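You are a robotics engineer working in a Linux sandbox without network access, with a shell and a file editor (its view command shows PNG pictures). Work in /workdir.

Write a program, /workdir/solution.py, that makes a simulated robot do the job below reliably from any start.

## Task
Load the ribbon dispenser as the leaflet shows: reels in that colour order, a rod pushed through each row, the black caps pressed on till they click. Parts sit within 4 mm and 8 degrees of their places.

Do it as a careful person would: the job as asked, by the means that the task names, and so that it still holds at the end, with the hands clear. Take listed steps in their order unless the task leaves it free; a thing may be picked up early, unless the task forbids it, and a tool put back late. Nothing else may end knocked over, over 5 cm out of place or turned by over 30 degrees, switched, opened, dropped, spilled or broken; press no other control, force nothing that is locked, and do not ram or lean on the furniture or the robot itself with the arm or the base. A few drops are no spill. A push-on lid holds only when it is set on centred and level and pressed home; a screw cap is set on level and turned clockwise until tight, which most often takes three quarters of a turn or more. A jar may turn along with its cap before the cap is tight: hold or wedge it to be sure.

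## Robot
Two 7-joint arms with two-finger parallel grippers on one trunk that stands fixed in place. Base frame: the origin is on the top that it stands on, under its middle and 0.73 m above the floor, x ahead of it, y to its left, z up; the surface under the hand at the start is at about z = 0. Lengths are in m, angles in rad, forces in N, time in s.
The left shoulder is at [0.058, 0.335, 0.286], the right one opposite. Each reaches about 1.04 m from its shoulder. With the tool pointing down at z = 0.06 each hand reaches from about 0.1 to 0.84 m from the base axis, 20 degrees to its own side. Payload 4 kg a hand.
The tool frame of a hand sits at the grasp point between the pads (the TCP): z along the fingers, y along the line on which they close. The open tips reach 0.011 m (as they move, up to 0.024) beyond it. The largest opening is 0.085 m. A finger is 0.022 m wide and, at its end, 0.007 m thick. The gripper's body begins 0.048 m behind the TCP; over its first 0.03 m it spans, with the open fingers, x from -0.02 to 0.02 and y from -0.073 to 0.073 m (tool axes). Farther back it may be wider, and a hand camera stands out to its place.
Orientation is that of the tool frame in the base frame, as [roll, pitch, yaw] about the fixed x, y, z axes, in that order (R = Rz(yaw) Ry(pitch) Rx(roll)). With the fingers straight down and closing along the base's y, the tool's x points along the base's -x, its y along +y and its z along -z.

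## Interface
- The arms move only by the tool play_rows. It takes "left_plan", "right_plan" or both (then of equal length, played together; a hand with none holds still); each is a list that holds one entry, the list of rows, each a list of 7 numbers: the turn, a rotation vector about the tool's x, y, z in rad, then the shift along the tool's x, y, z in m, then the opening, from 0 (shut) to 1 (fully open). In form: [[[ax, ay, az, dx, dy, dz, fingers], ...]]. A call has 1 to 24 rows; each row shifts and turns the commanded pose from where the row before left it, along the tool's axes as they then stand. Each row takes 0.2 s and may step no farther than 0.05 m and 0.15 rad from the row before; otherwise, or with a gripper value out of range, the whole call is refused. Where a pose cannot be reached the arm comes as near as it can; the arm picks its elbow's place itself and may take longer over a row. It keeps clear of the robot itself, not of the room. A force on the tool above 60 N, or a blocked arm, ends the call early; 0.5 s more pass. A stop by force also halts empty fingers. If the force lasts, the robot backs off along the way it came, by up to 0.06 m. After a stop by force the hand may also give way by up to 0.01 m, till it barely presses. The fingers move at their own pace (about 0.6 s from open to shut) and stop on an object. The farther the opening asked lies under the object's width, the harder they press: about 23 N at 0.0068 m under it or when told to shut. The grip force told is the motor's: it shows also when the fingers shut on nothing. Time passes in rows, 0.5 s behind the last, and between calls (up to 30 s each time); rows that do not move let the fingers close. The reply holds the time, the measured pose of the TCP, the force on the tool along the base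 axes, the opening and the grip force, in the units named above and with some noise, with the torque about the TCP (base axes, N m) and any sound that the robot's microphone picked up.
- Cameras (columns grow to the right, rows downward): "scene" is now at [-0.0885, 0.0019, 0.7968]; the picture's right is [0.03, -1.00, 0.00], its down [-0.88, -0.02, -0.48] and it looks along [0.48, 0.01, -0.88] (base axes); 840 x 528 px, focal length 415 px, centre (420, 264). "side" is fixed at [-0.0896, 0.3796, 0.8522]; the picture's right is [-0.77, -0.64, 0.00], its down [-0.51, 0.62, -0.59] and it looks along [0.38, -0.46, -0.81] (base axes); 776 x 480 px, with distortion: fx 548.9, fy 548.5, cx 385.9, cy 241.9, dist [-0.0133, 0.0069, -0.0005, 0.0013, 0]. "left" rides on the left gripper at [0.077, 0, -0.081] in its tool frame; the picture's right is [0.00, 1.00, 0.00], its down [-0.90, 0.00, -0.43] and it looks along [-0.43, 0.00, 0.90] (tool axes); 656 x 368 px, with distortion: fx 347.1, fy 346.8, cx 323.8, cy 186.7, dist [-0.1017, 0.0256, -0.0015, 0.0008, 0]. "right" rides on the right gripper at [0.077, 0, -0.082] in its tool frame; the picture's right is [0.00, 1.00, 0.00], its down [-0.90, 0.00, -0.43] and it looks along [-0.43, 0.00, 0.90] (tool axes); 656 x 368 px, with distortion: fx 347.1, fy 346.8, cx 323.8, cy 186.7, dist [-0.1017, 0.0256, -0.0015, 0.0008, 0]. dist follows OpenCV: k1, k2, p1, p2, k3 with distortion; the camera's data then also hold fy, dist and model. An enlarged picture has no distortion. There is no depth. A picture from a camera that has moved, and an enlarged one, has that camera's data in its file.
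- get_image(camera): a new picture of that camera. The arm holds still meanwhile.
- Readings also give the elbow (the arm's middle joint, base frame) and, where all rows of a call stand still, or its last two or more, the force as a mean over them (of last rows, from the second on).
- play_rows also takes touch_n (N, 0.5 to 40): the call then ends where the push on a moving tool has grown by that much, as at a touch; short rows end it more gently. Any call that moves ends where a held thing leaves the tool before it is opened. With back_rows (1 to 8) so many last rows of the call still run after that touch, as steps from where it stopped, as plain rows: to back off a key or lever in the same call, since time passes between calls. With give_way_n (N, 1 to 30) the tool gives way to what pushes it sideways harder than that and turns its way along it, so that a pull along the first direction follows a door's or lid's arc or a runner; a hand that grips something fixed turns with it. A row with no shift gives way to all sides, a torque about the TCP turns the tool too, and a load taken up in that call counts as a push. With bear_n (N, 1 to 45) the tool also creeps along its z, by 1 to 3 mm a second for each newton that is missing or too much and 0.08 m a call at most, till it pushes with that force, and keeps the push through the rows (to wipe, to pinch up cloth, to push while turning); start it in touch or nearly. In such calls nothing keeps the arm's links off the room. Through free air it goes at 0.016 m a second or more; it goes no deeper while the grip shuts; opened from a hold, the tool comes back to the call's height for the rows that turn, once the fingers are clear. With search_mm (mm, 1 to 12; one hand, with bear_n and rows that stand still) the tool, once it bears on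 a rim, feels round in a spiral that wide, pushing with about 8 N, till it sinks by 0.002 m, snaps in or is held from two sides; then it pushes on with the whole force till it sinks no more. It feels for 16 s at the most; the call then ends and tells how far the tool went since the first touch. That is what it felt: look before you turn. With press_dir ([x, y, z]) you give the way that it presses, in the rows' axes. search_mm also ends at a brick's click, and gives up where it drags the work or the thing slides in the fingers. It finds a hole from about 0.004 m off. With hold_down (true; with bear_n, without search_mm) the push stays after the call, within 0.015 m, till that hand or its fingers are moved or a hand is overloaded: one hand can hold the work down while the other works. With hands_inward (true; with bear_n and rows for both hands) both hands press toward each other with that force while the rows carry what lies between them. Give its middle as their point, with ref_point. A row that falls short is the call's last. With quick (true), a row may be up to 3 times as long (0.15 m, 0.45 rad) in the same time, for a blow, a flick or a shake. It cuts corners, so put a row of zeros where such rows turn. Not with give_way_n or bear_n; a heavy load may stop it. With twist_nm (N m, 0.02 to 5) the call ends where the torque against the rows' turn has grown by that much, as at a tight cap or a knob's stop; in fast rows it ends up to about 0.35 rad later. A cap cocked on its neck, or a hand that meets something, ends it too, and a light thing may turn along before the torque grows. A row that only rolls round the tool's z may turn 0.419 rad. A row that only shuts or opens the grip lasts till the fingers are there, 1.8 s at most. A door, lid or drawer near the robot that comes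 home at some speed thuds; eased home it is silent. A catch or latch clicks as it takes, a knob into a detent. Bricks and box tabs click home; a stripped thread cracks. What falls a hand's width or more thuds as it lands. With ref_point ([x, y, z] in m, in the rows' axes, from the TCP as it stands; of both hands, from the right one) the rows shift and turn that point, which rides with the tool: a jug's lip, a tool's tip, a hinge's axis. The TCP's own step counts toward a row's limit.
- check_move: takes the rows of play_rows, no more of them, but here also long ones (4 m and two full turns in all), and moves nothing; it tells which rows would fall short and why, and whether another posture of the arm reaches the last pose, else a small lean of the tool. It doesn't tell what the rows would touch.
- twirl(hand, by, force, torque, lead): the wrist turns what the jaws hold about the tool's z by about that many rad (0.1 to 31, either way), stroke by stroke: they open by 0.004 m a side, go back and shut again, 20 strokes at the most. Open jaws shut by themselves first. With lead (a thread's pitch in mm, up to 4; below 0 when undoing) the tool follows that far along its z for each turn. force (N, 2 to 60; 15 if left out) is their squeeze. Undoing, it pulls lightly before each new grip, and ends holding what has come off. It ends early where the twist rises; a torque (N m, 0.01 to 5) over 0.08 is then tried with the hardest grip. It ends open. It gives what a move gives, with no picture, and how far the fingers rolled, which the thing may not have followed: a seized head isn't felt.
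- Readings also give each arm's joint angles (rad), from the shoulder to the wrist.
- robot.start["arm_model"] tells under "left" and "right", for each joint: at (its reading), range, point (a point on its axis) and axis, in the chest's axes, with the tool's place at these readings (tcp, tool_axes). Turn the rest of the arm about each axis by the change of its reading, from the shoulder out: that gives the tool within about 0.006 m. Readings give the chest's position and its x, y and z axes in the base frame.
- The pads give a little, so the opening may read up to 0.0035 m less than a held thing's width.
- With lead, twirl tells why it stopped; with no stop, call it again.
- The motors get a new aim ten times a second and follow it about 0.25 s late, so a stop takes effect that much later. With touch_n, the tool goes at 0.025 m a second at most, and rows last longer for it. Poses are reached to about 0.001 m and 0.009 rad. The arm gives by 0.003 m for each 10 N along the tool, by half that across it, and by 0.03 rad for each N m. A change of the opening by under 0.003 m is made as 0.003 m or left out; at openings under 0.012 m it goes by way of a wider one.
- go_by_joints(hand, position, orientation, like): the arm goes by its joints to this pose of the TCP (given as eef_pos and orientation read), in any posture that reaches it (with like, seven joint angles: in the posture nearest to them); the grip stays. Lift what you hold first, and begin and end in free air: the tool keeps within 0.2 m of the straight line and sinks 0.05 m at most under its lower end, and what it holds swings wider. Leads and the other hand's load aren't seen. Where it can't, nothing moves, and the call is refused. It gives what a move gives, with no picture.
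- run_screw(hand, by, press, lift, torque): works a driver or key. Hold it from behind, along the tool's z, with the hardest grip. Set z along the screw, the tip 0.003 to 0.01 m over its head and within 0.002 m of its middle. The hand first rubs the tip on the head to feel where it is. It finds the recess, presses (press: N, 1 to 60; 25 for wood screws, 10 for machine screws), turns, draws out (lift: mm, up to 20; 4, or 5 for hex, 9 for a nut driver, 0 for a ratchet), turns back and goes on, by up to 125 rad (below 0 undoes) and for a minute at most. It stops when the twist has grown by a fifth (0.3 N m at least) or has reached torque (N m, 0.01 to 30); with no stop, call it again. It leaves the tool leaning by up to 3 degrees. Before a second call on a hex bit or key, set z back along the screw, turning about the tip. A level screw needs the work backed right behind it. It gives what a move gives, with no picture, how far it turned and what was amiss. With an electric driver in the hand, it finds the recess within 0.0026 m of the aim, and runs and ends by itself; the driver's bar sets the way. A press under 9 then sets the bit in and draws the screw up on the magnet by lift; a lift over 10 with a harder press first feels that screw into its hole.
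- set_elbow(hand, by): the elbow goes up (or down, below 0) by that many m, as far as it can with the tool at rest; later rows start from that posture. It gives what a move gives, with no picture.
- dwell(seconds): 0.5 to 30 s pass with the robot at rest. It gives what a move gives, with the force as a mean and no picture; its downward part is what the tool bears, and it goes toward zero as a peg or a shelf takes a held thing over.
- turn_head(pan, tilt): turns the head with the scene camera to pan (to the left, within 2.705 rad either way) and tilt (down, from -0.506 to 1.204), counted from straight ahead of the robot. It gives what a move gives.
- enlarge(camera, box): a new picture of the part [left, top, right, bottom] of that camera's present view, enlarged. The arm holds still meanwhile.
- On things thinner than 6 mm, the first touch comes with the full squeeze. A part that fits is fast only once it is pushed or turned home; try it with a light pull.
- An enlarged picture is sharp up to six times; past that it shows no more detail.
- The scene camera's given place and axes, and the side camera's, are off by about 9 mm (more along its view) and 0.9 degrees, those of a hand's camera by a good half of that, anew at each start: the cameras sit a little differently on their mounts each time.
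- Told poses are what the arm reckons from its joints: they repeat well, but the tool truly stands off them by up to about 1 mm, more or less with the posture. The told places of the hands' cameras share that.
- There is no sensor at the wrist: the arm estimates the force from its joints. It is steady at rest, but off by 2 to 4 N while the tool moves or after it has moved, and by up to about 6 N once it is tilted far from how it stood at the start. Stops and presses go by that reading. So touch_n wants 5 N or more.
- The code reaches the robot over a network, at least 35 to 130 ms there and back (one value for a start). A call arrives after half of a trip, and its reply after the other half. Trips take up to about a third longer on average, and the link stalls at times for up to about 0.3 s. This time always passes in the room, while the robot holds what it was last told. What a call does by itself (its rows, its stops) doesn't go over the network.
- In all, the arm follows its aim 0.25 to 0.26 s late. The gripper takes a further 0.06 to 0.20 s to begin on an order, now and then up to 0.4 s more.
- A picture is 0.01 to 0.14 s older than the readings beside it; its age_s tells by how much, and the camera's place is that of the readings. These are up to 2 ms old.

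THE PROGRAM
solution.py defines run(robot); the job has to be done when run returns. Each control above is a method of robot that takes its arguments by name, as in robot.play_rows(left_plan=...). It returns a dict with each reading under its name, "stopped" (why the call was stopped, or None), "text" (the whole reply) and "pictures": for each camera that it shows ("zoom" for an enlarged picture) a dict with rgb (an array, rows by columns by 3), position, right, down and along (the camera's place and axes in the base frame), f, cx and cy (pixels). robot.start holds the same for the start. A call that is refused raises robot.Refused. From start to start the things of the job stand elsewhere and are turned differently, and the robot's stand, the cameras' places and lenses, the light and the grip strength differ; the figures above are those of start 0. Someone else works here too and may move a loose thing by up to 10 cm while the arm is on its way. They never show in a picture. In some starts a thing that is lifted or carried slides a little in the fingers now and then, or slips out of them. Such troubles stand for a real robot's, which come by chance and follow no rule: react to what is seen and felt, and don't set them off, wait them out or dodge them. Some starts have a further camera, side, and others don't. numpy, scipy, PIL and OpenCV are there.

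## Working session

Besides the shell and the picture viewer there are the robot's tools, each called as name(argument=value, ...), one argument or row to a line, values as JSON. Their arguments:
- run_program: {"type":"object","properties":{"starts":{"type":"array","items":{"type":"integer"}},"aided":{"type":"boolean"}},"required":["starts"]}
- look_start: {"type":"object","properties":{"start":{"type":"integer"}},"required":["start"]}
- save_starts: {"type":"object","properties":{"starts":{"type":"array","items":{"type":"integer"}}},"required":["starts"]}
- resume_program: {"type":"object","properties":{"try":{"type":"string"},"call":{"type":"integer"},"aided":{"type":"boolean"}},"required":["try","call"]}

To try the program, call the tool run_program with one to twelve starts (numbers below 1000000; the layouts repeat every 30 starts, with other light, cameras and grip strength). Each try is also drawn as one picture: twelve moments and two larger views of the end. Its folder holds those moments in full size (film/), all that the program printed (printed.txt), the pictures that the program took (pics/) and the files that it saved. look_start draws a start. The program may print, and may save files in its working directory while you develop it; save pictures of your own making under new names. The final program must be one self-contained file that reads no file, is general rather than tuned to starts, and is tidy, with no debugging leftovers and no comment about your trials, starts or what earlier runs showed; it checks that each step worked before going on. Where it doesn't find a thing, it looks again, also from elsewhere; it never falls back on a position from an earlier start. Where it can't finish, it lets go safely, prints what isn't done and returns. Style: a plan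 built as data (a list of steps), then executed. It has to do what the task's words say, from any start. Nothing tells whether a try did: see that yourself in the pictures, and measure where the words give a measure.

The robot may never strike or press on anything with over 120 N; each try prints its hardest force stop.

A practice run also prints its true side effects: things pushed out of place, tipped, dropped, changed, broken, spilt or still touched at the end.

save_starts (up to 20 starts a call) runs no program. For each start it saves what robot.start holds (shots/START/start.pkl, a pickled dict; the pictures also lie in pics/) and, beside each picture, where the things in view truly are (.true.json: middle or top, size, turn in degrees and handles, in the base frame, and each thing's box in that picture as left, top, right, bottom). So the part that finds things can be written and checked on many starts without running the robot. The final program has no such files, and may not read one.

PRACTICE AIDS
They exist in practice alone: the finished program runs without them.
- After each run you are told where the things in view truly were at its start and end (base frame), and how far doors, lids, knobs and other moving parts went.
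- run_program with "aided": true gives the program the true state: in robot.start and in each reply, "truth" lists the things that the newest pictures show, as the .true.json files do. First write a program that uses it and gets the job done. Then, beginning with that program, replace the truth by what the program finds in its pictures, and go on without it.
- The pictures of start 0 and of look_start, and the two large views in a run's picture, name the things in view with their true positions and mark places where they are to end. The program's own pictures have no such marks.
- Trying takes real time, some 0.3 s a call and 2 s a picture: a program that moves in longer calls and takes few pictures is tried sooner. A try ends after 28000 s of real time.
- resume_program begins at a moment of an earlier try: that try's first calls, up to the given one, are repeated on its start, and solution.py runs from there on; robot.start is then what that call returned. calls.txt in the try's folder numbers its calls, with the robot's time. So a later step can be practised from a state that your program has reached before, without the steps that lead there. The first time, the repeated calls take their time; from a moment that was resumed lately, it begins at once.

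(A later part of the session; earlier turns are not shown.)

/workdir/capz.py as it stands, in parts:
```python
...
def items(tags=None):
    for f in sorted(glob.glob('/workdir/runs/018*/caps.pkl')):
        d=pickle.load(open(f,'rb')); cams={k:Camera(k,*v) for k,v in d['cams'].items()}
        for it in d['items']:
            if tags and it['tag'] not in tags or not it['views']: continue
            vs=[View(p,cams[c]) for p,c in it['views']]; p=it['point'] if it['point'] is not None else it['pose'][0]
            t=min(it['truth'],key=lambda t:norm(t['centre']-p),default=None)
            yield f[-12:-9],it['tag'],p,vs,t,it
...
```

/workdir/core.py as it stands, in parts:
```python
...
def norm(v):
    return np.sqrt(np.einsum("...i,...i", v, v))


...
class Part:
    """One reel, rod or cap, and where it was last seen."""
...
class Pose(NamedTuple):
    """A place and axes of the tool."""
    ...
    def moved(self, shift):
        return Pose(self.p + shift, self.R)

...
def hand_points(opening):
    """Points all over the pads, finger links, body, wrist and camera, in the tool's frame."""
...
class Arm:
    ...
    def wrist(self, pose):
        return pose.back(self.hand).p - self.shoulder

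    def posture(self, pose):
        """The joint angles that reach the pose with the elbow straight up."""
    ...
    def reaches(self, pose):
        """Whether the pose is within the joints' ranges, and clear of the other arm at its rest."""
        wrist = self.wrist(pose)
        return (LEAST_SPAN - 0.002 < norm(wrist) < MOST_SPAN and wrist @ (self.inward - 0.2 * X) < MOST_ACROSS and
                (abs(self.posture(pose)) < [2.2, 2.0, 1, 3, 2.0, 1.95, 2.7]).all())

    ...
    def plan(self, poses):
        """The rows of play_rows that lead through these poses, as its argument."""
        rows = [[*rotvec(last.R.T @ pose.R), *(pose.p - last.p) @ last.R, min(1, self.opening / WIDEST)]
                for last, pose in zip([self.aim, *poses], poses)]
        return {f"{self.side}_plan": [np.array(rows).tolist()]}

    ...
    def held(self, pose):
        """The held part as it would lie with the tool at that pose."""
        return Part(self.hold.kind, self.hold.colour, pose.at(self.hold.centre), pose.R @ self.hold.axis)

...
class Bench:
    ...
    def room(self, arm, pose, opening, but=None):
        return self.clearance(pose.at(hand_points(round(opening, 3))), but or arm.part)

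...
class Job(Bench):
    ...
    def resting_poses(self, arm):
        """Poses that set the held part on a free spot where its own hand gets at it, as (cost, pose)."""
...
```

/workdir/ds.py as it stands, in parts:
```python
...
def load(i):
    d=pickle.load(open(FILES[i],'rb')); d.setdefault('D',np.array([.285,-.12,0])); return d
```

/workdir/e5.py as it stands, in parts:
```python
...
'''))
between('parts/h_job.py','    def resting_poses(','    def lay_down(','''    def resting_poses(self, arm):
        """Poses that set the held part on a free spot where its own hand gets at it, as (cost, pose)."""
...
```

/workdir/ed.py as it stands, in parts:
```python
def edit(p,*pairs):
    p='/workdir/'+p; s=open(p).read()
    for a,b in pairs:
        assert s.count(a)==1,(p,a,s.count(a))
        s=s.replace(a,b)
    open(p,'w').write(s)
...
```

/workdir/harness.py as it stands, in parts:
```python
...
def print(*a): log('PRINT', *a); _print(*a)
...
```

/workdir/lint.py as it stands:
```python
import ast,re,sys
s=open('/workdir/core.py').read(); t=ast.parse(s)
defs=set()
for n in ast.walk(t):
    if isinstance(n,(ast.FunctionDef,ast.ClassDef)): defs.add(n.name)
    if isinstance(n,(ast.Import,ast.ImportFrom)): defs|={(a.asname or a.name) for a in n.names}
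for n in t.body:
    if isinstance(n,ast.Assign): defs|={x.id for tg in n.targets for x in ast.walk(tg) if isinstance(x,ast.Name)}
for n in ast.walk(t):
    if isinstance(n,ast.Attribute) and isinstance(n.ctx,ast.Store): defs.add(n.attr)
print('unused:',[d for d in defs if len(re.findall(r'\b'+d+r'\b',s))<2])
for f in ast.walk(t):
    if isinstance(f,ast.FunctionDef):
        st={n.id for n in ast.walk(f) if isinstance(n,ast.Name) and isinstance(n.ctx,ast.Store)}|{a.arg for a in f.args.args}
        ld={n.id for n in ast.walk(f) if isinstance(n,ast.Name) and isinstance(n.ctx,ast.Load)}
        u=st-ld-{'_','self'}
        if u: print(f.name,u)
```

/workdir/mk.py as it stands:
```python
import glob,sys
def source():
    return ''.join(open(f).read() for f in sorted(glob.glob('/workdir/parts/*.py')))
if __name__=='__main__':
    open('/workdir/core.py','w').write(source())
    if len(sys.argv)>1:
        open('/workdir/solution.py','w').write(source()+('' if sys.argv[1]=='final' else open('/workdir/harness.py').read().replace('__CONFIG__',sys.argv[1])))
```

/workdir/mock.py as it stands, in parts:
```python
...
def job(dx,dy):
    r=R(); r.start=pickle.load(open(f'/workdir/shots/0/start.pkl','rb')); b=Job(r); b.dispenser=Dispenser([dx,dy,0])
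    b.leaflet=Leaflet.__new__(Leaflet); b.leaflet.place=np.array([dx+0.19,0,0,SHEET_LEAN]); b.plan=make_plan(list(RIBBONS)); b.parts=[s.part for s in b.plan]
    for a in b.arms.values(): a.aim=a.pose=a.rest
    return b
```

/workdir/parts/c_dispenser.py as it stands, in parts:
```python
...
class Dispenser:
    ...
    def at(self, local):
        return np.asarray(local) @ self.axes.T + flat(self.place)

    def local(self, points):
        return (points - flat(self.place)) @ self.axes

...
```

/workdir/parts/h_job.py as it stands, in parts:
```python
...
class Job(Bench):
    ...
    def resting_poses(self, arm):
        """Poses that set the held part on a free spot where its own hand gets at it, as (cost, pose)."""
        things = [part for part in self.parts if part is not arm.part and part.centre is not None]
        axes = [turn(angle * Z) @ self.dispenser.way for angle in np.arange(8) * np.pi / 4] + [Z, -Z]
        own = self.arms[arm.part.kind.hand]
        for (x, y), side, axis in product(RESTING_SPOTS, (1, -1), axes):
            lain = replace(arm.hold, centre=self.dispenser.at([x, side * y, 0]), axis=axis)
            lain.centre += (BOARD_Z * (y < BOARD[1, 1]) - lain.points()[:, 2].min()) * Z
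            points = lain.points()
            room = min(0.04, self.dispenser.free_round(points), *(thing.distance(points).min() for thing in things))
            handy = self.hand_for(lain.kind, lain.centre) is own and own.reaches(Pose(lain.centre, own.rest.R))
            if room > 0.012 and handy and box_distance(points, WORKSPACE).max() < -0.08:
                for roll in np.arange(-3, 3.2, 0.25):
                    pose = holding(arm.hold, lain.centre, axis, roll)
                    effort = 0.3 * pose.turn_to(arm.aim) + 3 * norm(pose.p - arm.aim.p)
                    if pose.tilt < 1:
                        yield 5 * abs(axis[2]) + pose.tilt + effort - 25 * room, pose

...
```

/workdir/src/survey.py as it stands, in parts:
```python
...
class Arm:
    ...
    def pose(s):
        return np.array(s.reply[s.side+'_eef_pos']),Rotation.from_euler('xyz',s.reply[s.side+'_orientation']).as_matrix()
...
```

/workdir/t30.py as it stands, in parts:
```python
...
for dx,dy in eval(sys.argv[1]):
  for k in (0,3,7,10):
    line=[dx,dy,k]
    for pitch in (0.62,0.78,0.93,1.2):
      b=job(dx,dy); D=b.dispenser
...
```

```bash
cd /workdir && cat mock.py && cat ed.py && cat parts/d_parts.py | sed -n 1,90p
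```

```text
from dbg import *
class R: Refused=KeyError
def job(dx,dy):
    r=R(); r.start=pickle.load(open(f'/workdir/shots/0/start.pkl','rb')); b=Job(r); b.dispenser=Dispenser([dx,dy,0])
    b.leaflet=Leaflet.__new__(Leaflet); b.leaflet.place=np.array([dx+0.19,0,0,SHEET_LEAN]); b.plan=make_plan(list(RIBBONS)); b.parts=[s.part for s in b.plan]
    for a in b.arms.values(): a.aim=a.pose=a.rest
    return b
def edit(p,*pairs):
    p='/workdir/'+p; s=open(p).read()
    for a,b in pairs:
        assert s.count(a)==1,(p,a,s.count(a))
        s=s.replace(a,b)
    open(p,'w').write(s)
def between(p,a,b,new):
    p='/workdir/'+p; s=open(p).read(); assert s.count(a)==1,(a,s.count(a)); i=s.index(a); j=s.index(b,i+1) if b else len(s)
    open(p,'w').write(s[:i]+new+s[j:])
# ---------------------------------------------------------------- reels, rods and caps

@dataclass(frozen=True)
class Kind:
    """A sort of part, turned about its axis. The axis points to a rod's tip and out of a cap's bore."""
    name: str
    hand: str
    bodies: tuple  # cylinders: radius, from, to, and the count of points on each side line
    width: float  # where it is gripped
    opening: float  # of the fingers, to go round it
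    depth: float  # of its axis beyond the TCP
    grips: tuple  # places along the axis to grip it by, the best first
    spots: int  # how many spots of its colour are tried in a picture
    bevels: tuple = (0, 0)  # of its ends
    rings: tuple = ()  # circles on its ends: radius and place along the axis
    bands: tuple = ()  # circles round its flank, likewise

    @property
    def reach(self):
        return max(np.hypot(radius, end) for radius, *ends, _ in self.bodies for end in ends)


ROD_TIP, ROD_NECK, ROD_END, CAP_END, RIBBON_RADIUS = 0.0915, -0.0675, -0.0915, 0.009, 0.023
REEL = Kind("reel", "left", ((0.024, -0.010, 0.010, 3),), 0.048, 0.066, 0.013, (0, 0.005, -0.005), 4,
            rings=tuple(product((0.0065, 0.012, 0.017), (0.010, -0.010))), bands=((0.024, 0.0085), (0.024, -0.0085)))
ROD = Kind("rod", "right", ((0.004, ROD_NECK, ROD_TIP, 16), (0.010, ROD_END, ROD_NECK, 5)),
           0.008, 0.020, 0.019, (-0.0085, -0.025, -0.045, 0.010), 12, bevels=(0.001, 0.001))
CAP = Kind("cap", "left", ((0.0099, -CAP_END, CAP_END, 7),), 0.0195, 0.034, 0.020, (-0.005, 0, 0.005), 16,
           bevels=(0.0015, 0.0005), rings=((0.0042, CAP_END),))
LYING_Z = 0.028
SURE, UNSEEN = 0.4, 0.55  # the score of a match that is trusted, and of a piece of shaft that can't be seen
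ROUGH = ((0.003, 40), (0.0015, 12), (0.0007, 3))
EXACT = ((0.003, 120), (0.0015, 60), (0.0008, 30), (0.0004, 8), (0.0002, 2))


class Outline:
    """The edges of a kind of part as one view would show them, for many poses at once."""

    def __init__(self, kind, colour, view, point, hider=None):
        self.view, self.scale, self.layers = view, view.scale(point), {}
        self.hider = hider if kind is ROD else None
        self.image = np.dstack([view.crisp_edges(point, 4 if kind is CAP else 0), view.likeness(colour, point)])
        self.colour_weight = 0.15 if kind is CAP else 0.3
        rows = []  # place along the axis, radius, angle from the eye, length, body, facing, on the flank, side line

        def circle(radius, along, body, facing, on_flank, count):
            rows.extend((along, radius, angle, 2 * np.pi * radius / count, body, facing, on_flank, 0)
                        for angle in round_of(count))

        for body, (radius, start, end, count) in enumerate(kind.bodies):
            piece = (end - start - sum(kind.bevels)) / count
            rows += [(start + kind.bevels[0] + piece * (k + 0.5), min(radius, RIBBON_RADIUS), side * np.pi / 2,
                      piece, body, 0, 0, 1) for k in range(count) for side in (1, -1)]
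            for along, facing, bevel in zip((start, end), (-1, 1), kind.bevels):
                circle(radius - bevel, along, body, facing, 1, 22 if radius > 0.005 else 6)
        for radius, along in kind.rings:
            circle(radius, along, 0, np.sign(along), 0, 10)
        for radius, along in kind.bands:
            circle(radius, along, 0, 0, 1, 22)
        self.along, self.radius, angle, self.length, body, self.facing, on_flank, side = np.float32(rows).T
        self.on_flank, self.side, self.cos = on_flank > 0, side > 0, np.cos(angle)
        self.middle = np.float32([(start + end) / 2 for _, start, end, _ in kind.bodies])[body.astype(int)]
        self.bodies = np.float32(body[:, None] == range(len(kind.bodies)))
        self.girth = np.float32([np.pi * radius + 2 * (end - start) for radius, start, end, _ in kind.bodies])
        self.points = np.column_stack([self.along, self.radius * self.cos, self.radius * np.sin(angle)])
        self.ways = np.column_stack([side, -np.sin(angle) * (1 - side), self.cos * (1 - side)])

    def trace(self, states):
        """Pixel places, outward normals and bodies' middles; weights as an edge and as a bound."""
        centre = np.float32((states[:, :3] - self.view.eye) @ self.view.axes)
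        axis = np.float32(states[:, 3:] @ self.view.axes)
        eye_along = -(centre * axis).sum(1, keepdims=True)
        to_eye = -centre - eye_along * axis
        axes = np.stack([axis, unit(to_eye), np.cross(axis, unit(to_eye))], 1)
        points, ways = centre[:, None] + self.points @ axes, self.ways @ axes
        middle = centre[:, None] + self.middle[:, None] * axis[:, None]
        xy, middle = (p[..., :2] / np.maximum(p[..., 2:], 0.005) for p in (points, middle))
        normal = (ways[..., :2] - xy * ways[..., 2:])[..., ::-1] * np.float32([1, -1])
        stretch = norm(normal) + 1e-6
        normal *= (np.sign((normal * (xy - middle)).sum(-1)) / stretch)[..., None]
        face = (eye_along - self.along) * self.facing / norm(centre)[:, None]
        flank = self.on_flank & (self.cos * norm(to_eye)[:, None] > self.radius)
        edge = np.where(flank | self.side, 1, np.clip(4 * face, 0, 1) * np.where(self.on_flank, 1, 0.7))
        bound = self.on_flank & (self.facing != 0) & ((face > 0) != flank) | self.side
        uv, middle = (p * self.view.focal + np.float32(self.view.centre) for p in (xy, middle))
        weight = self.length * np.minimum(stretch, 1) * self.view.inside(uv, 4)
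        return uv, normal, middle, edge * weight, bound * weight

    def score(self, states, coarseness):
        """From about 0 to 1, how well the picture bears out each pose by its edges and its colour."""
```

```bash
cd /workdir && cat > e6.py <<'E'
from ed import *
edit('parts/h_job.py',("yield 5 * abs(axis[2]) + pose.tilt + effort - 25 * room, pose","yield abs(axis[2]) * (8 - 100 * room) + pose.tilt + effort - 25 * room, pose"))
E
python3 e6.py && python3 mk.py && sed -i 's/for pitch in (0.62,0.78,0.93,1.2)/for pitch in (0.93,1.2)/; s/for k in (0,3,7,10)/for k in (0,3,7)/' t30.py && (timeout 550 python3 t30.py '((.285,-.12),(.335,-.12))' > o1.txt 2>&1 & timeout 550 python3 t30.py '((.285,-.07),(.335,-.07))' > o2.txt 2>&1; wait); cat o1.txt o2.txt; python3 - <<'E'
import json,glob
out=[]
for s in range(30):
    try:
        t=json.load(open(glob.glob(f'/workdir/shots/{s}/pics/*scene.true.json')[0]))
        T=t if isinstance(t,list) else t.get('things',t)
        d=[x for x in T if 'dispenser' in x['name']][0]
        out.append((s,[round(v,3) for v in d['centre'][:2]]))
    except Exception as e: out.append((s,str(e)))
print(out)
E
```

```text
0.285 -0.12 0 | 10,110^ 10,110^ 10,110^ 10,110^ 10,110^ LOOP | 95,470^ 95,470 ok
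0.285 -0.12 3 | 10,110^ 10,110^ 10,110^ 10,110^ 10,110^ LOOP | 95,470^ 95,470 ok
0.285 -0.12 7 | 10,110^ 10,110^ 10,110^ 10,110^ 10,110^ LOOP | 95,470^ 95,470 ok
0.335 -0.12 0 | 10,110^ 10,110^ 10,110^ 10,110^ 10,110^ LOOP | 49,470^ 49,470 ok
0.335 -0.12 3 | 10,110^ 10,110^ 10,110^ 10,110^ 10,110^ LOOP | 49,470^ 49,470 ok
0.335 -0.12 7 | 10,110^ 10,110 ok | 49,470^ 49,470 ok
0.285 -0.07 0 | NOSPOT | 95,470^ 95,470 ok
0.285 -0.07 3 | NOSPOT | 95,470^ 95,470 ok
0.285 -0.07 7 | NOSPOT | 95,470^ 95,470 ok
0.335 -0.07 0 | 10,110^ 10,110^ 10,110^ 10,110^ 10,110^ LOOP | 49,470^ 49,470 ok
0.335 -0.07 3 | 10,110^ 10,110^ 10,110^ 10,110^ 10,110^ LOOP | 49,470^ 49,470 ok
0.335 -0.07 7 | 10,110^ 10,110^ 10,110^ 10,110^ 10,110^ LOOP | 49,470^ 49,470 ok
[(0, [0.335, -0.07]), (1, [0.335, 0.03]), (2, [0.285, -0.02]), (3, [0.335, 0.08]), (4, [0.285, -0.02]), (5, [0.335, 0.03]), (6, [0.285, -0.12]), (7, [0.335, 0.03]), (8, [0.335, -0.07]), (9, [0.335, -0.02]), (10, [0.335, -0.12]), (11, [0.285, -0.02]), (12, [0.285, -0.02]), (13, [0.335, -0.07]), (14, [0.285, -0.02]), (15, [0.335, -0.07]), (16, [0.285, -0.02]), (17, [0.285, -0.02]), (18, [0.335, -0.07]), (19, [0.285, -0.07]), (20, [0.335, 0.03]), (21, [0.335, 0.03]), (22, [0.285, -0.02]), (23, [0.335, 0.03]), (24, [0.285, -0.02]), (25, [0.285, -0.07]), (26, [0.335, -0.02]), (27, [0.285, -0.07]), (28, [0.335, -0.07]), (29, [0.285, -0.02])]
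```

```bash
cd /workdir && cat > t31.py <<'E'
from mock import *
dx,dy,k,pitch=.285,-.07,0,.93
b=job(dx,dy); D=b.dispenser
for p,(i,j) in zip(b.parts,((1,1),(0,0),(1,3),(0,2),(1,2),(0,1),(1,0),(0,3))): p.centre=D.at([(-.043,.052)[i],.16+.052*j,.036]); p.axis=-Y
for p,x in zip(b.parts[8:10],(-.082,-.124)): p.centre=D.at([x,-.218,.027]); p.axis=Y
for p,y in zip(b.parts[10:],(.124,.179)): p.centre=D.at([-.113,y,.022]); p.axis=-Y
s=b.plan[k]; ax=np.array([np.cos(pitch),0,-np.sin(pitch)]); arm=b.arms['left']; arm.aim=Pose(D.at([0,.05,.11]),arm.rest.R)
arm.part,arm.hold=s.part,Part(s.part.kind,s.part.colour,s.part.kind.depth*Z-0.005*ax,ax)
seen={}
for c,p in sorted(b.resting_poses(arm),key=lambda o:o[0]):
    h=arm.held(p); key=(*np.round(D.local(h.centre)*1000).astype(int).tolist(),round(abs(h.axis[2])))
    if arm.reaches(p): seen.setdefault(key,[]).append((round(b.room(arm,p.moved(.003*Z),s.part.kind.opening)*1000,1),round(p.at(hand_points(.066))[:,2].min()*1000,1),round(p.tilt,2)))
    else: seen.setdefault(key,[])
for k,v in seen.items(): print(k,len(v),sorted(v)[::-1][:3])
E
python3 t31.py
```

```text
(10, 110, 35, 0) 3 [(np.float64(-10.6), np.float64(-1.6), np.float64(0.95)), (np.float64(-50.0), np.float64(3.6), np.float64(0.93)), (np.float64(-52.2), np.float64(-1.6), np.float64(0.95))]
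(-40, 110, 36, 0) 3 [(np.float64(-9.1), np.float64(4.2), np.float64(0.93)), (np.float64(-10.0), np.float64(-1.0), np.float64(0.95)), (np.float64(-10.0), np.float64(-1.0), np.float64(0.95))]
(50, 110, 36, 0) 4 [(np.float64(-4.7), np.float64(4.3), np.float64(0.93)), (np.float64(-5.0), np.float64(4.0), np.float64(0.93)), (np.float64(-9.9), np.float64(-0.9), np.float64(0.95))]
(10, -110, 36, 0) 5 [(np.float64(-4.8), np.float64(4.3), np.float64(0.93)), (np.float64(-9.9), np.float64(-0.9), np.float64(0.95)), (np.float64(-9.9), np.float64(-0.9), np.float64(0.95))]
(10, 110, 36, 0) 13 [(np.float64(-4.9), np.float64(4.1), np.float64(0.93)), (np.float64(-4.9), np.float64(4.1), np.float64(0.93)), (np.float64(-4.9), np.float64(4.1), np.float64(0.93))]
(-40, 110, 35, 0) 2 [(np.float64(-5.3), np.float64(3.7), np.float64(0.93)), (np.float64(-24.0), np.float64(-1.5), np.float64(0.95))]
(50, 410, 24, 0) 10 [(np.float64(-4.8), np.float64(-7.8), np.float64(0.93)), (np.float64(-5.8), np.float64(-7.9), np.float64(0.93)), (np.float64(-9.9), np.float64(-12.9), np.float64(0.95))]
(50, 110, 35, 0) 3 [(np.float64(-4.8), np.float64(3.7), np.float64(0.93)), (np.float64(-5.0), np.float64(-1.5), np.float64(0.95)), (np.float64(-21.1), np.float64(-1.5), np.float64(0.95))]
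(95, 410, 24, 0) 15 [(np.float64(-4.7), np.float64(-7.7), np.float64(0.93)), (np.float64(-4.8), np.float64(-7.8), np.float64(0.93)), (np.float64(-9.9), np.float64(-12.9), np.float64(0.95))]
(50, -110, 35, 0) 0 []
(-40, -110, 36, 0) 0 []
(50, 470, 24, 0) 14 [(np.float64(-4.7), np.float64(-7.7), np.float64(0.93)), (np.float64(-5.1), np.float64(-8.1), np.float64(0.93)), (np.float64(-9.7), np.float64(-7.9), np.float64(0.93))]
(95, 470, 24, 0) 14 [(np.float64(-4.8), np.float64(-7.8), np.float64(0.93)), (np.float64(-9.7), np.float64(-7.8), np.float64(0.93)), (np.float64(-10.0), np.float64(-13.0), np.float64(0.95))]
(95, 410, 23, 0) 2 [(np.float64(-10.6), np.float64(-13.6), np.float64(0.95)), (np.float64(-22.7), np.float64(-13.7), np.float64(0.95))]
(50, -110, 36, 0) 4 [(np.float64(-4.8), np.float64(4.2), np.float64(0.93)), (np.float64(-5.0), np.float64(-1.0), np.float64(0.95)), (np.float64(-10.0), np.float64(-1.0), np.float64(0.95))]
(95, 470, 23, 0) 3 [(np.float64(-5.4), np.float64(-8.4), np.float64(0.93)), (np.float64(-10.6), np.float64(-13.6), np.float64(0.95)), (np.float64(-10.6), np.float64(-13.6), np.float64(0.95))]
(50, 410, 23, 0) 6 [(np.float64(-5.5), np.float64(-8.5), np.float64(0.93)), (np.float64(-10.7), np.float64(-13.7), np.float64(0.95)), (np.float64(-10.7), np.float64(-13.7), np.float64(0.95))]
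(10, -110, 35, 0) 0 []
(50, 470, 23, 0) 3 [(np.float64(-83.9), np.float64(-8.5), np.float64(0.93)), (np.float64(-83.9), np.float64(-13.7), np.float64(0.95)), (np.float64(-83.9), np.float64(-13.7), np.float64(0.95))]
(50, 470, 10, 1) 0 []
(95, 470, 10, 1) 0 []
(50, 410, 10, 1) 0 []
(95, 410, 10, 1) 0 []
(10, 110, 22, 1) 2 [(np.float64(-3.7), np.float64(17.1), np.float64(0.64)), (np.float64(-4.3), np.float64(17.1), np.float64(0.64))]
(10, -110, 22, 1) 11 [(np.float64(-3.0), np.float64(17.1), np.float64(0.64)), (np.float64(-3.1), np.float64(17.1), np.float64(0.64)), (np.float64(-3.7), np.float64(17.1), np.float64(0.64))]
```

```bash
cd /workdir && cat >> t31.py <<'E'
print(arm.hand,arm.shoulder)
for c,p in b.resting_poses(arm):
    h=arm.held(p); key=(*np.round(D.local(h.centre)*1000).astype(int).tolist(),round(abs(h.axis[2])))
    if key==(95,470,10,1): print(np.round(p.R[:,2],2),round(float(norm(arm.wrist(p))),3),np.round(arm.posture(p),2),arm.reaches(p))
E
python3 t31.py | tail -27
```

```text
(10, -110, 22, 1) 11 [(np.float64(-3.0), np.float64(17.1), np.float64(0.64)), (np.float64(-3.1), np.float64(17.1), np.float64(0.64)), (np.float64(-3.7), np.float64(17.1), np.float64(0.64))]
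0.3095011954742663 [0.1 0.3 0.3]
[ 0.6  0.1 -0.8] 0.137 [-0.3  1.1  0.   2.9 -3.   1.5 -3. ] False
[ 0.6  0.2 -0.8] 0.142 [0.  1.1 0.  2.9 2.9 1.4 2.8] False
[ 0.5  0.4 -0.8] 0.172 [0.3 0.9 0.  2.8 2.6 1.1 2.7] False
[ 0.4  0.5 -0.8] 0.215 [0.4 0.8 0.  2.6 2.2 0.8 2.7] False
[ 0.2  0.5 -0.8] 0.262 [0.4 0.8 0.  2.5 1.7 0.7 3. ] False
[ 0.1  0.6 -0.8] 0.31 [ 0.4  0.8  0.   2.3  1.3  0.7 -3.1] False
[-0.   0.6 -0.8] 0.356 [ 0.3  0.8  0.   2.2  0.9  0.7 -2.9] False
[-0.2  0.6 -0.8] 0.397 [ 0.3  0.8  0.   2.   0.7  0.8 -2.8] False
[-0.3  0.5 -0.8] 0.434 [ 0.2  0.8  0.   1.9  0.6  0.9 -2.8] False
[-0.4  0.4 -0.8] 0.465 [ 0.1  0.9  0.   1.8  0.4  1.1 -2.8] False
[-0.5  0.3 -0.8] 0.49 [ 0.1  0.9  0.   1.7  0.3  1.1 -2.9] False
[-0.6  0.1 -0.8] 0.507 [-0.   0.9  0.   1.6  0.2  1.2 -3. ] False
[-0.6  0.  -0.8] 0.518 [-0.1  0.9  0.   1.6  0.1  1.2 -3.1] False
[-0.6 -0.1 -0.8] 0.52 [-0.2  0.9  0.   1.6 -0.   1.2  3.1] False
[-0.5 -0.3 -0.8] 0.516 [-0.3  0.9  0.   1.6 -0.1  1.2  3. ] False
[-0.4 -0.4 -0.8] 0.503 [-0.4  0.9  0.   1.7 -0.2  1.2  3. ] False
[-0.3 -0.5 -0.8] 0.484 [-0.5  0.9  0.   1.7 -0.3  1.1  2.9] False
[-0.2 -0.6 -0.8] 0.457 [-0.6  0.9  0.   1.8 -0.5  1.   2.8] False
[-0.  -0.6 -0.8] 0.424 [-0.7  0.8  0.   1.9 -0.6  0.9  2.8] False
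[ 0.1 -0.6 -0.8] 0.386 [-0.7  0.8  0.   2.1 -0.8  0.8  2.8] False
[ 0.2 -0.5 -0.8] 0.343 [-0.8  0.8  0.   2.2 -1.   0.7  2.9] False
[ 0.4 -0.5 -0.8] 0.297 [-0.8  0.8  0.   2.4 -1.4  0.6  3.1] False
[ 0.5 -0.4 -0.8] 0.249 [-0.8  0.8  0.   2.5 -1.9  0.7 -2.9] False
[ 0.6 -0.2 -0.8] 0.202 [-0.8  0.8  0.   2.7 -2.3  0.8 -2.7] False
[ 0.6 -0.1 -0.8] 0.162 [-0.6  0.9  0.   2.8 -2.7  1.1 -2.7] False
```

```bash
cd /workdir && python3 mk.py "{'random':(2,1,2),'spin':0.15}" && python3 lint.py; awk 'length>120' parts/*.py
```

```text
unused: ['run']
```

run_program(
  starts=[96,250,311,412],
  aided=true,
)

```text
start 96: the program ran to its end; ended at 805 s after 479 calls; force stops 0; side effects: none; picture: runs/038_start96/film.png
truly, at the start (base frame, m): green ribbon reel middle [0.242, 0.196, 0.036], turned 0.0 degrees; teal ribbon reel middle [0.337, 0.04, 0.036], turned 0.0 degrees; blue ribbon reel middle [0.242, 0.092, 0.036], turned 0.0 degrees; purple ribbon reel middle [0.337, 0.144, 0.036], turned 0.0 degrees; wooden rod middle [0.203, -0.338, 0.027], turned -157.0 degrees; pink ribbon reel middle [0.242, 0.144, 0.036], turned 0.0 degrees; red ribbon reel middle [0.337, 0.196, 0.036], turned 0.0 degrees; orange ribbon reel middle [0.242, 0.04, 0.036], turned 0.0 degrees; yellow ribbon reel middle [0.337, 0.092, 0.036], turned 0.0 degrees; wooden rod middle [0.161, -0.338, 0.027], turned -157.0 degrees; black end cap middle [0.172, 0.004, 0.022], turned 0.0 degrees; black end cap middle [0.172, 0.059, 0.022], turned 0.0 degrees; ribbon leaflet middle [0.547, -0.096, 0.133], turned -85.0 degrees; ribbon dispenser middle [0.285, -0.12, 0.036], turned -90.0 degrees; ribbon work board middle [0.275, -0.12, 0.013], turned -90.0 degrees
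truly, at the end (base frame, m): green ribbon reel middle [0.246, -0.072, 0.042], turned -180.0 degrees; teal ribbon reel middle [0.246, -0.104, 0.042], turned 0.0 degrees; blue ribbon reel middle [0.246, -0.135, 0.042], turned 0.0 degrees; purple ribbon reel middle [0.246, -0.168, 0.042], turned 0.0 degrees; wooden rod middle [0.325, -0.125, 0.041], turned -180.0 degrees; pink ribbon reel middle [0.326, -0.072, 0.042], turned 0.0 degrees; red ribbon reel middle [0.326, -0.103, 0.042], turned 0.0 degrees; orange ribbon reel middle [0.326, -0.135, 0.042], turned 0.0 degrees; yellow ribbon reel middle [0.326, -0.167, 0.042], turned -180.0 degrees; wooden rod middle [0.18, -0.322, 0.019], turned 171.0 degrees; black end cap middle [0.172, 0.004, 0.022], turned 0.0 degrees; black end cap middle [0.172, 0.059, 0.022], turned 0.0 degrees; ribbon dispenser middle [0.285, -0.12, 0.036], turned -90.0 degrees; ribbon leaflet middle [0.547, -0.096, 0.133], turned -85.0 degrees
yellow reel of the far row: the yellow reel slipped out of the fingers
yellow reel of the far row: the yellow reel needs a better grip
green reel of the near row: the green reel slipped out of the fingers
wood rod of the near row: the wood rod slipped out of the fingers
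wood rod of the near row: the fingers can't get at the wood rod
wood rod of the near row: something is in the way to the wood rod
wood rod of the near row: the fingers can't get at the wood rod
wood rod of the near row: the fingers can't get at the wood rod
wood rod of the near row: the fingers can't get at the wood rod
wood rod of the near row: the fingers can't get at the wood rod
wood rod of the near row: the fingers can't get at the wood rod
Stopped: the wood rod of the near row failed 8 times
Not done: wood rod of the near row, black cap of the far row, black cap of the near row

start 250: the program ran to its end; ended at 1683 s after 1060 calls; force stops 0; side effects: none; picture: runs/038_start250/film.png
truly, at the start (base frame, m): green ribbon reel middle [0.292, 0.196, 0.036], turned 0.0 degrees; teal ribbon reel middle [0.387, 0.04, 0.036], turned 0.0 degrees; blue ribbon reel middle [0.292, 0.092, 0.036], turned 0.0 degrees; purple ribbon reel middle [0.387, 0.144, 0.036], turned 0.0 degrees; wooden rod middle [0.253, -0.337, 0.027], turned -157.0 degrees; pink ribbon reel middle [0.292, 0.144, 0.036], turned 0.0 degrees; red ribbon reel middle [0.387, 0.196, 0.036], turned 0.0 degrees; orange ribbon reel middle [0.292, 0.04, 0.036], turned 0.0 degrees; yellow ribbon reel middle [0.387, 0.092, 0.036], turned 0.0 degrees; wooden rod middle [0.211, -0.338, 0.027], turned -157.0 degrees; black end cap middle [0.222, 0.004, 0.022], turned 0.0 degrees; black end cap middle [0.222, 0.059, 0.022], turned 0.0 degrees; ribbon leaflet middle [0.598, -0.057, 0.133], turned -85.0 degrees; ribbon dispenser middle [0.335, -0.12, 0.036], turned -90.0 degrees; ribbon work board middle [0.325, -0.12, 0.013], turned -90.0 degrees
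truly, at the end (base frame, m): green ribbon reel middle [0.295, -0.072, 0.042], turned 0.0 degrees; teal ribbon reel middle [0.296, -0.103, 0.042], turned 0.0 degrees; blue ribbon reel middle [0.296, -0.135, 0.042], turned 0.0 degrees; purple ribbon reel middle [0.296, -0.167, 0.042], turned 0.0 degrees; wooden rod middle [0.375, -0.125, 0.041], turned -180.0 degrees; pink ribbon reel middle [0.374, -0.071, 0.042], turned 1.0 degrees; red ribbon reel middle [0.376, -0.103, 0.042], turned 0.0 degrees; orange ribbon reel middle [0.376, -0.135, 0.042], turned 0.0 degrees; yellow ribbon reel middle [0.376, -0.167, 0.042], turned 0.0 degrees; wooden rod middle [0.295, -0.125, 0.041], turned -180.0 degrees; black end cap middle [0.375, -0.036, 0.041], turned 0.0 degrees; black end cap middle [0.329, 0.057, 0.022], turned -18.0 degrees; ribbon dispenser middle [0.335, -0.119, 0.036], turned -90.0 degrees
pink reel of the far row: the pink reel slipped out of the fingers
purple reel of the near row: the purple reel slipped out of the fingers
wood rod of the far row: the wood rod slipped out of the fingers
black cap of the far row: the black cap slipped out of the fingers
black cap of the near row: something is in the way to the black cap
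black cap of the near row: something is in the way to the black cap
black cap of the near row: something is in the way to the black cap
black cap of the near row: something is in the way to the black cap
black cap of the near row: the fingers did not shut on the black cap as they should
black cap of the near row: the black cap is nowhere to be seen
black cap of the near row: something is in the way to the black cap
black cap of the near row: something is in the way to the black cap
Stopped: the black cap of the near row failed 8 times
Not done: black cap of the near row

start 311: the program ran to its end; ended at 494 s after 265 calls; force stops 0; side effects: none; picture: runs/038_start311/film.png
truly, at the start (base frame, m): green ribbon reel middle [0.242, 0.296, 0.036], turned 0.0 degrees; teal ribbon reel middle [0.337, 0.14, 0.036], turned 0.0 degrees; blue ribbon reel middle [0.242, 0.192, 0.036], turned 0.0 degrees; purple ribbon reel middle [0.337, 0.244, 0.036], turned 0.0 degrees; wooden rod middle [0.203, -0.238, 0.027], turned -157.0 degrees; pink ribbon reel middle [0.242, 0.244, 0.036], turned 0.0 degrees; red ribbon reel middle [0.337, 0.296, 0.036], turned 0.0 degrees; orange ribbon reel middle [0.242, 0.14, 0.036], turned 0.0 degrees; yellow ribbon reel middle [0.337, 0.192, 0.036], turned 0.0 degrees; wooden rod middle [0.161, -0.238, 0.027], turned -157.0 degrees; black end cap middle [0.172, 0.104, 0.022], turned 0.0 degrees; black end cap middle [0.172, 0.159, 0.022], turned 0.0 degrees; ribbon leaflet middle [0.532, -0.029, 0.133], turned -89.0 degrees; ribbon dispenser middle [0.285, -0.02, 0.036], turned -90.0 degrees; ribbon work board middle [0.275, -0.02, 0.013], turned -90.0 degrees
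truly, at the end (base frame, m): green ribbon reel middle [0.242, 0.296, 0.036], turned 0.0 degrees; teal ribbon reel middle [0.333, 0.14, 0.036], turned 180.0 degrees; blue ribbon reel middle [0.242, 0.192, 0.036], turned 0.0 degrees; purple ribbon reel middle [0.337, 0.244, 0.036], turned 0.0 degrees; wooden rod middle [0.203, -0.238, 0.026], turned -170.0 degrees; pink ribbon reel middle [0.287, 0.16, 0.036], turned -17.0 degrees; red ribbon reel middle [0.326, -0.004, 0.042], turned 0.0 degrees; orange ribbon reel middle [0.325, -0.036, 0.042], turned 0.0 degrees; yellow ribbon reel middle [0.325, -0.068, 0.042], turned 0.0 degrees; wooden rod middle [0.161, -0.238, 0.026], turned -170.0 degrees; black end cap middle [0.172, 0.104, 0.022], turned 0.0 degrees; black end cap middle [0.172, 0.159, 0.022], turned 0.0 degrees
red reel of the far row: the red reel slipped out of the fingers
pink reel of the far row: the pink reel slipped out of the fingers
pink reel of the far row: something is in the way to the pink reel
pink reel of the far row: something is in the way to the pink reel
pink reel of the far row: something is in the way to the pink reel
pink reel of the far row: something is in the way to the pink reel
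pink reel of the far row: something is in the way to the pink reel
pink reel of the far row: something is in the way to the pink reel
pink reel of the far row: something is in the way to the pink reel
Stopped: the pink reel of the far row failed 8 times
Not done: pink reel of the far row, purple reel of the near row, blue reel of the near row, teal reel of the near row, green reel of the near row, wood rod of the far row, wood rod of the near row, black cap of the far row, black cap of the near row

start 412: the program ran to its end; ended at 1016 s after 618 calls; force stops 0; side effects: none; picture: runs/038_start412/film.png
truly, at the start (base frame, m): green ribbon reel middle [0.242, 0.296, 0.036], turned 0.0 degrees; teal ribbon reel middle [0.337, 0.14, 0.036], turned 0.0 degrees; blue ribbon reel middle [0.242, 0.192, 0.036], turned 0.0 degrees; purple ribbon reel middle [0.337, 0.244, 0.036], turned 0.0 degrees; wooden rod middle [0.203, -0.238, 0.027], turned -157.0 degrees; pink ribbon reel middle [0.242, 0.244, 0.036], turned 0.0 degrees; red ribbon reel middle [0.337, 0.296, 0.036], turned 0.0 degrees; orange ribbon reel middle [0.242, 0.14, 0.036], turned 0.0 degrees; yellow ribbon reel middle [0.337, 0.192, 0.036], turned 0.0 degrees; wooden rod middle [0.161, -0.238, 0.027], turned -157.0 degrees; black end cap middle [0.172, 0.104, 0.022], turned 0.0 degrees; black end cap middle [0.172, 0.159, 0.022], turned 0.0 degrees; ribbon leaflet middle [0.527, -0.081, 0.133], turned -89.0 degrees; ribbon dispenser middle [0.285, -0.02, 0.036], turned -90.0 degrees; ribbon work board middle [0.275, -0.02, 0.013], turned -90.0 degrees
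truly, at the end (base frame, m): green ribbon reel middle [0.243, 0.028, 0.042], turned -180.0 degrees; teal ribbon reel middle [0.245, -0.003, 0.042], turned 0.0 degrees; blue ribbon reel middle [0.245, -0.035, 0.042], turned 0.0 degrees; purple ribbon reel middle [0.244, -0.067, 0.042], turned 0.0 degrees; wooden rod middle [0.324, -0.025, 0.041], turned -180.0 degrees; pink ribbon reel middle [0.324, 0.028, 0.042], turned -179.0 degrees; red ribbon reel middle [0.325, -0.003, 0.042], turned 0.0 degrees; orange ribbon reel middle [0.325, -0.035, 0.042], turned 0.0 degrees; yellow ribbon reel middle [0.325, -0.067, 0.042], turned 0.0 degrees; wooden rod middle [0.244, -0.025, 0.041], turned -180.0 degrees; black end cap middle [0.324, 0.064, 0.041], turned 0.0 degrees; black end cap middle [0.244, 0.064, 0.041], turned 0.0 degrees
pink reel of the far row: the pink reel slipped out of the fingers
pink reel of the far row: the pink reel needs a better grip
purple reel of the near row: the purple reel slipped out of the fingers
purple reel of the near row: the purple reel needs a better grip
wood rod of the near row: the wood rod slipped out of the fingers
black cap of the far row: the black cap slipped out of the fingers
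black cap of the far row: the fingers did not shut on the black cap as they should
black cap of the far row: the black cap needs a better grip
Once more: the black cap slipped out of the fingers
black cap of the near row: the black cap slipped out of the fingers
black cap of the near row: the black cap needs a better grip
Done: the dispenser is loaded.
```

```bash
cd /workdir && grep -v shows_done runs/038_start311/log.txt | grep -v '   fit' | awk '/STEP pink/{p=1} p' | cut -c1-200 | head -60; ls runs/038_start311 runs/038_start311/film
```

```text
STEP pink reel of the far row try 1 call 116 t 205.7 real 130 cpu 26
   inspect [118, 121] pink reel score 0.56 at [242.5 244.7  35. ] axis [-0.0, 1.0, 0.0] err [ 0.5  0.7 -1. ] true yaw 0.0 tilt 90
   feel left 124 calls 1 True [ 0.1 -0.1 -0. ] F [ 0.6  0.7 -1.6] w 66.3
   DROP pink far
   TROUBLE call 131 the pink reel slipped out of the fingers goal [280.2 150.8 110.3] off [ 0.  -0.8  0. ] joints [0.97, 0.43, 0.31, 2.12, -0.09, 0.83, 0.8] [] F [ 0.1  0.4 -0.6]
PRINT pink reel of the far row: the pink reel slipped out of the fingers
STEP pink reel of the far row try 2 call 136 t 236.8 real 149 cpu 29
   inspect [139, 142] pink reel score 0.60 at [287.8 160.7  35.1] axis [0.29, 0.96, 0.0] err [ 0.8  0.7 -0.9] true yaw -17.0 tilt 90
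   feel left 145 calls 3 False [-4.8 -2.7 12.1] F [0.9 0.6 3.2] w 66.3
PRINT pink reel of the far row: something is in the way to the pink reel
   STRAIGHTEN call 152 left [1.25, -0.19, 1.28, 1.73, 0.18, 1.47, 1.58]
STEP pink reel of the far row try 3 call 154 t 274.0 real 173 cpu 36
   inspect [157, 160] pink reel score 0.59 at [287.7 160.6  35.7] axis [0.29, 0.96, 0.0] err [ 0.7  0.6 -0.3] true yaw -17.0 tilt 90
   feel left 163 calls 3 False [-5.1 -3.8 12.3] F [ 0.9 -0.7  3.2] w 66.3
PRINT pink reel of the far row: something is in the way to the pink reel
   STRAIGHTEN call 170 left [0.95, -0.08, 1.11, 1.72, 0.08, 1.45, 1.72]
STEP pink reel of the far row try 4 call 172 t 310.4 real 196 cpu 43
   inspect [175, 178] pink reel score 0.59 at [287.8 160.6  35.7] axis [0.29, 0.96, -0.0] err [ 0.8  0.6 -0.3] true yaw -17.0 tilt 90
   feel left 181 calls 3 False [-4.6 -3.  12.8] F [0.1 0.8 2.6] w 66.3
PRINT pink reel of the far row: something is in the way to the pink reel
STEP pink reel of the far row try 5 call 189 t 343.1 real 217 cpu 49
   inspect [192, 195] pink reel score 0.58 at [287.7 160.5  36.4] axis [0.29, 0.96, 0.01] err [0.7 0.5 0.4] true yaw -17.0 tilt 90
   ELBOW call 197 left [ 16.8 137.  657. ] [ 69.9 162.1 672.1]
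   feel left 199 calls 3 False [-4.7 -3.  12.5] F [-0.5  0.4  2.3] w 66.3
PRINT pink reel of the far row: something is in the way to the pink reel
   ELBOW call 205 left [ 28.7 438.9 690.9] [ 18.9 414.1 695.8]
   STRAIGHTEN call 207 left [1.01, -0.1, 1.15, 1.73, 0.09, 1.45, 1.7]
STEP pink reel of the far row try 6 call 209 t 382.8 real 239 cpu 56
   inspect [212, 215] pink reel score 0.59 at [287.8 160.6  35.9] axis [0.3, 0.96, 0.0] err [ 0.8  0.6 -0.1] true yaw -17.0 tilt 90
   feel left 218 calls 3 False [-4.6 -3.4 12.4] F [-1.1  0.8  4.1] w 66.3
PRINT pink reel of the far row: something is in the way to the pink reel
   STRAIGHTEN call 225 left [1.01, -0.1, 1.15, 1.72, 0.09, 1.46, 1.7]
STEP pink reel of the far row try 7 call 227 t 418.6 real 265 cpu 63
   inspect [230, 233] pink reel score 0.57 at [287.9 160.7  35. ] axis [0.29, 0.96, -0.01] err [ 0.9  0.7 -1. ] true yaw -17.0 tilt 90
   feel left 236 calls 3 False [-4.3 -2.3 12.9] F [-0.1  1.5  1. ] w 66.3
PRINT pink reel of the far row: something is in the way to the pink reel
STEP pink reel of the far row try 8 call 244 t 451.4 real 289 cpu 70
   inspect [247, 250] pink reel score 0.58 at [287.8 160.7  35.6] axis [0.29, 0.96, 0.0] err [ 0.8  0.7 -0.4] true yaw -17.0 tilt 90
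   ELBOW call 252 left [ 22. 138. 658.] [ 84.1 167.  672.9]
   feel left 254 calls 3 False [-5.3 -2.  12.4] F [-0.5  2.4  2.5] w 66.3
PRINT pink reel of the far row: something is in the way to the pink reel
   STRAIGHTEN call 261 left [1.11, -0.12, 1.23, 1.73, 0.12, 1.46, 1.67]
Traceback (most recent call last):
  File "solution.py", line 1645, in run
    job.execute(make_plan(job.persist(job.read_leaflet)))
    ~~~~~~~~~~~^^^^^^^^^^^^^^^^^^^^^^^^^^^^^^^^^^^^^^^^^^
  File "solution.py", line 1617, in execute
    raise Trouble(f"the {step} failed {TRIES} times")
<run_path>.Trouble: the pink reel of the far row failed 8 times

PRINT Stopped: the pink reel of the far row failed 8 times
PRINT Not done: pink reel of the far row, purple reel of the near row, blue reel of the near row, teal reel of the near row, green reel of the near row, wood rod of the far row, wood rod of the near r
END calls 265 t 493.5 real 317
runs/038_start311:
calls.txt
film
film.png
log.txt
pics
printed.txt
records.pkl
solution.py

runs/038_start311/film:
00_0s.png
01_33s.png
02_52s.png
03_83s.png
04_108s.png
05_143s.png
06_173s.png
07_219s.png
08_274s.png
09_349s.png
10_409s.png
11_494s.png
```

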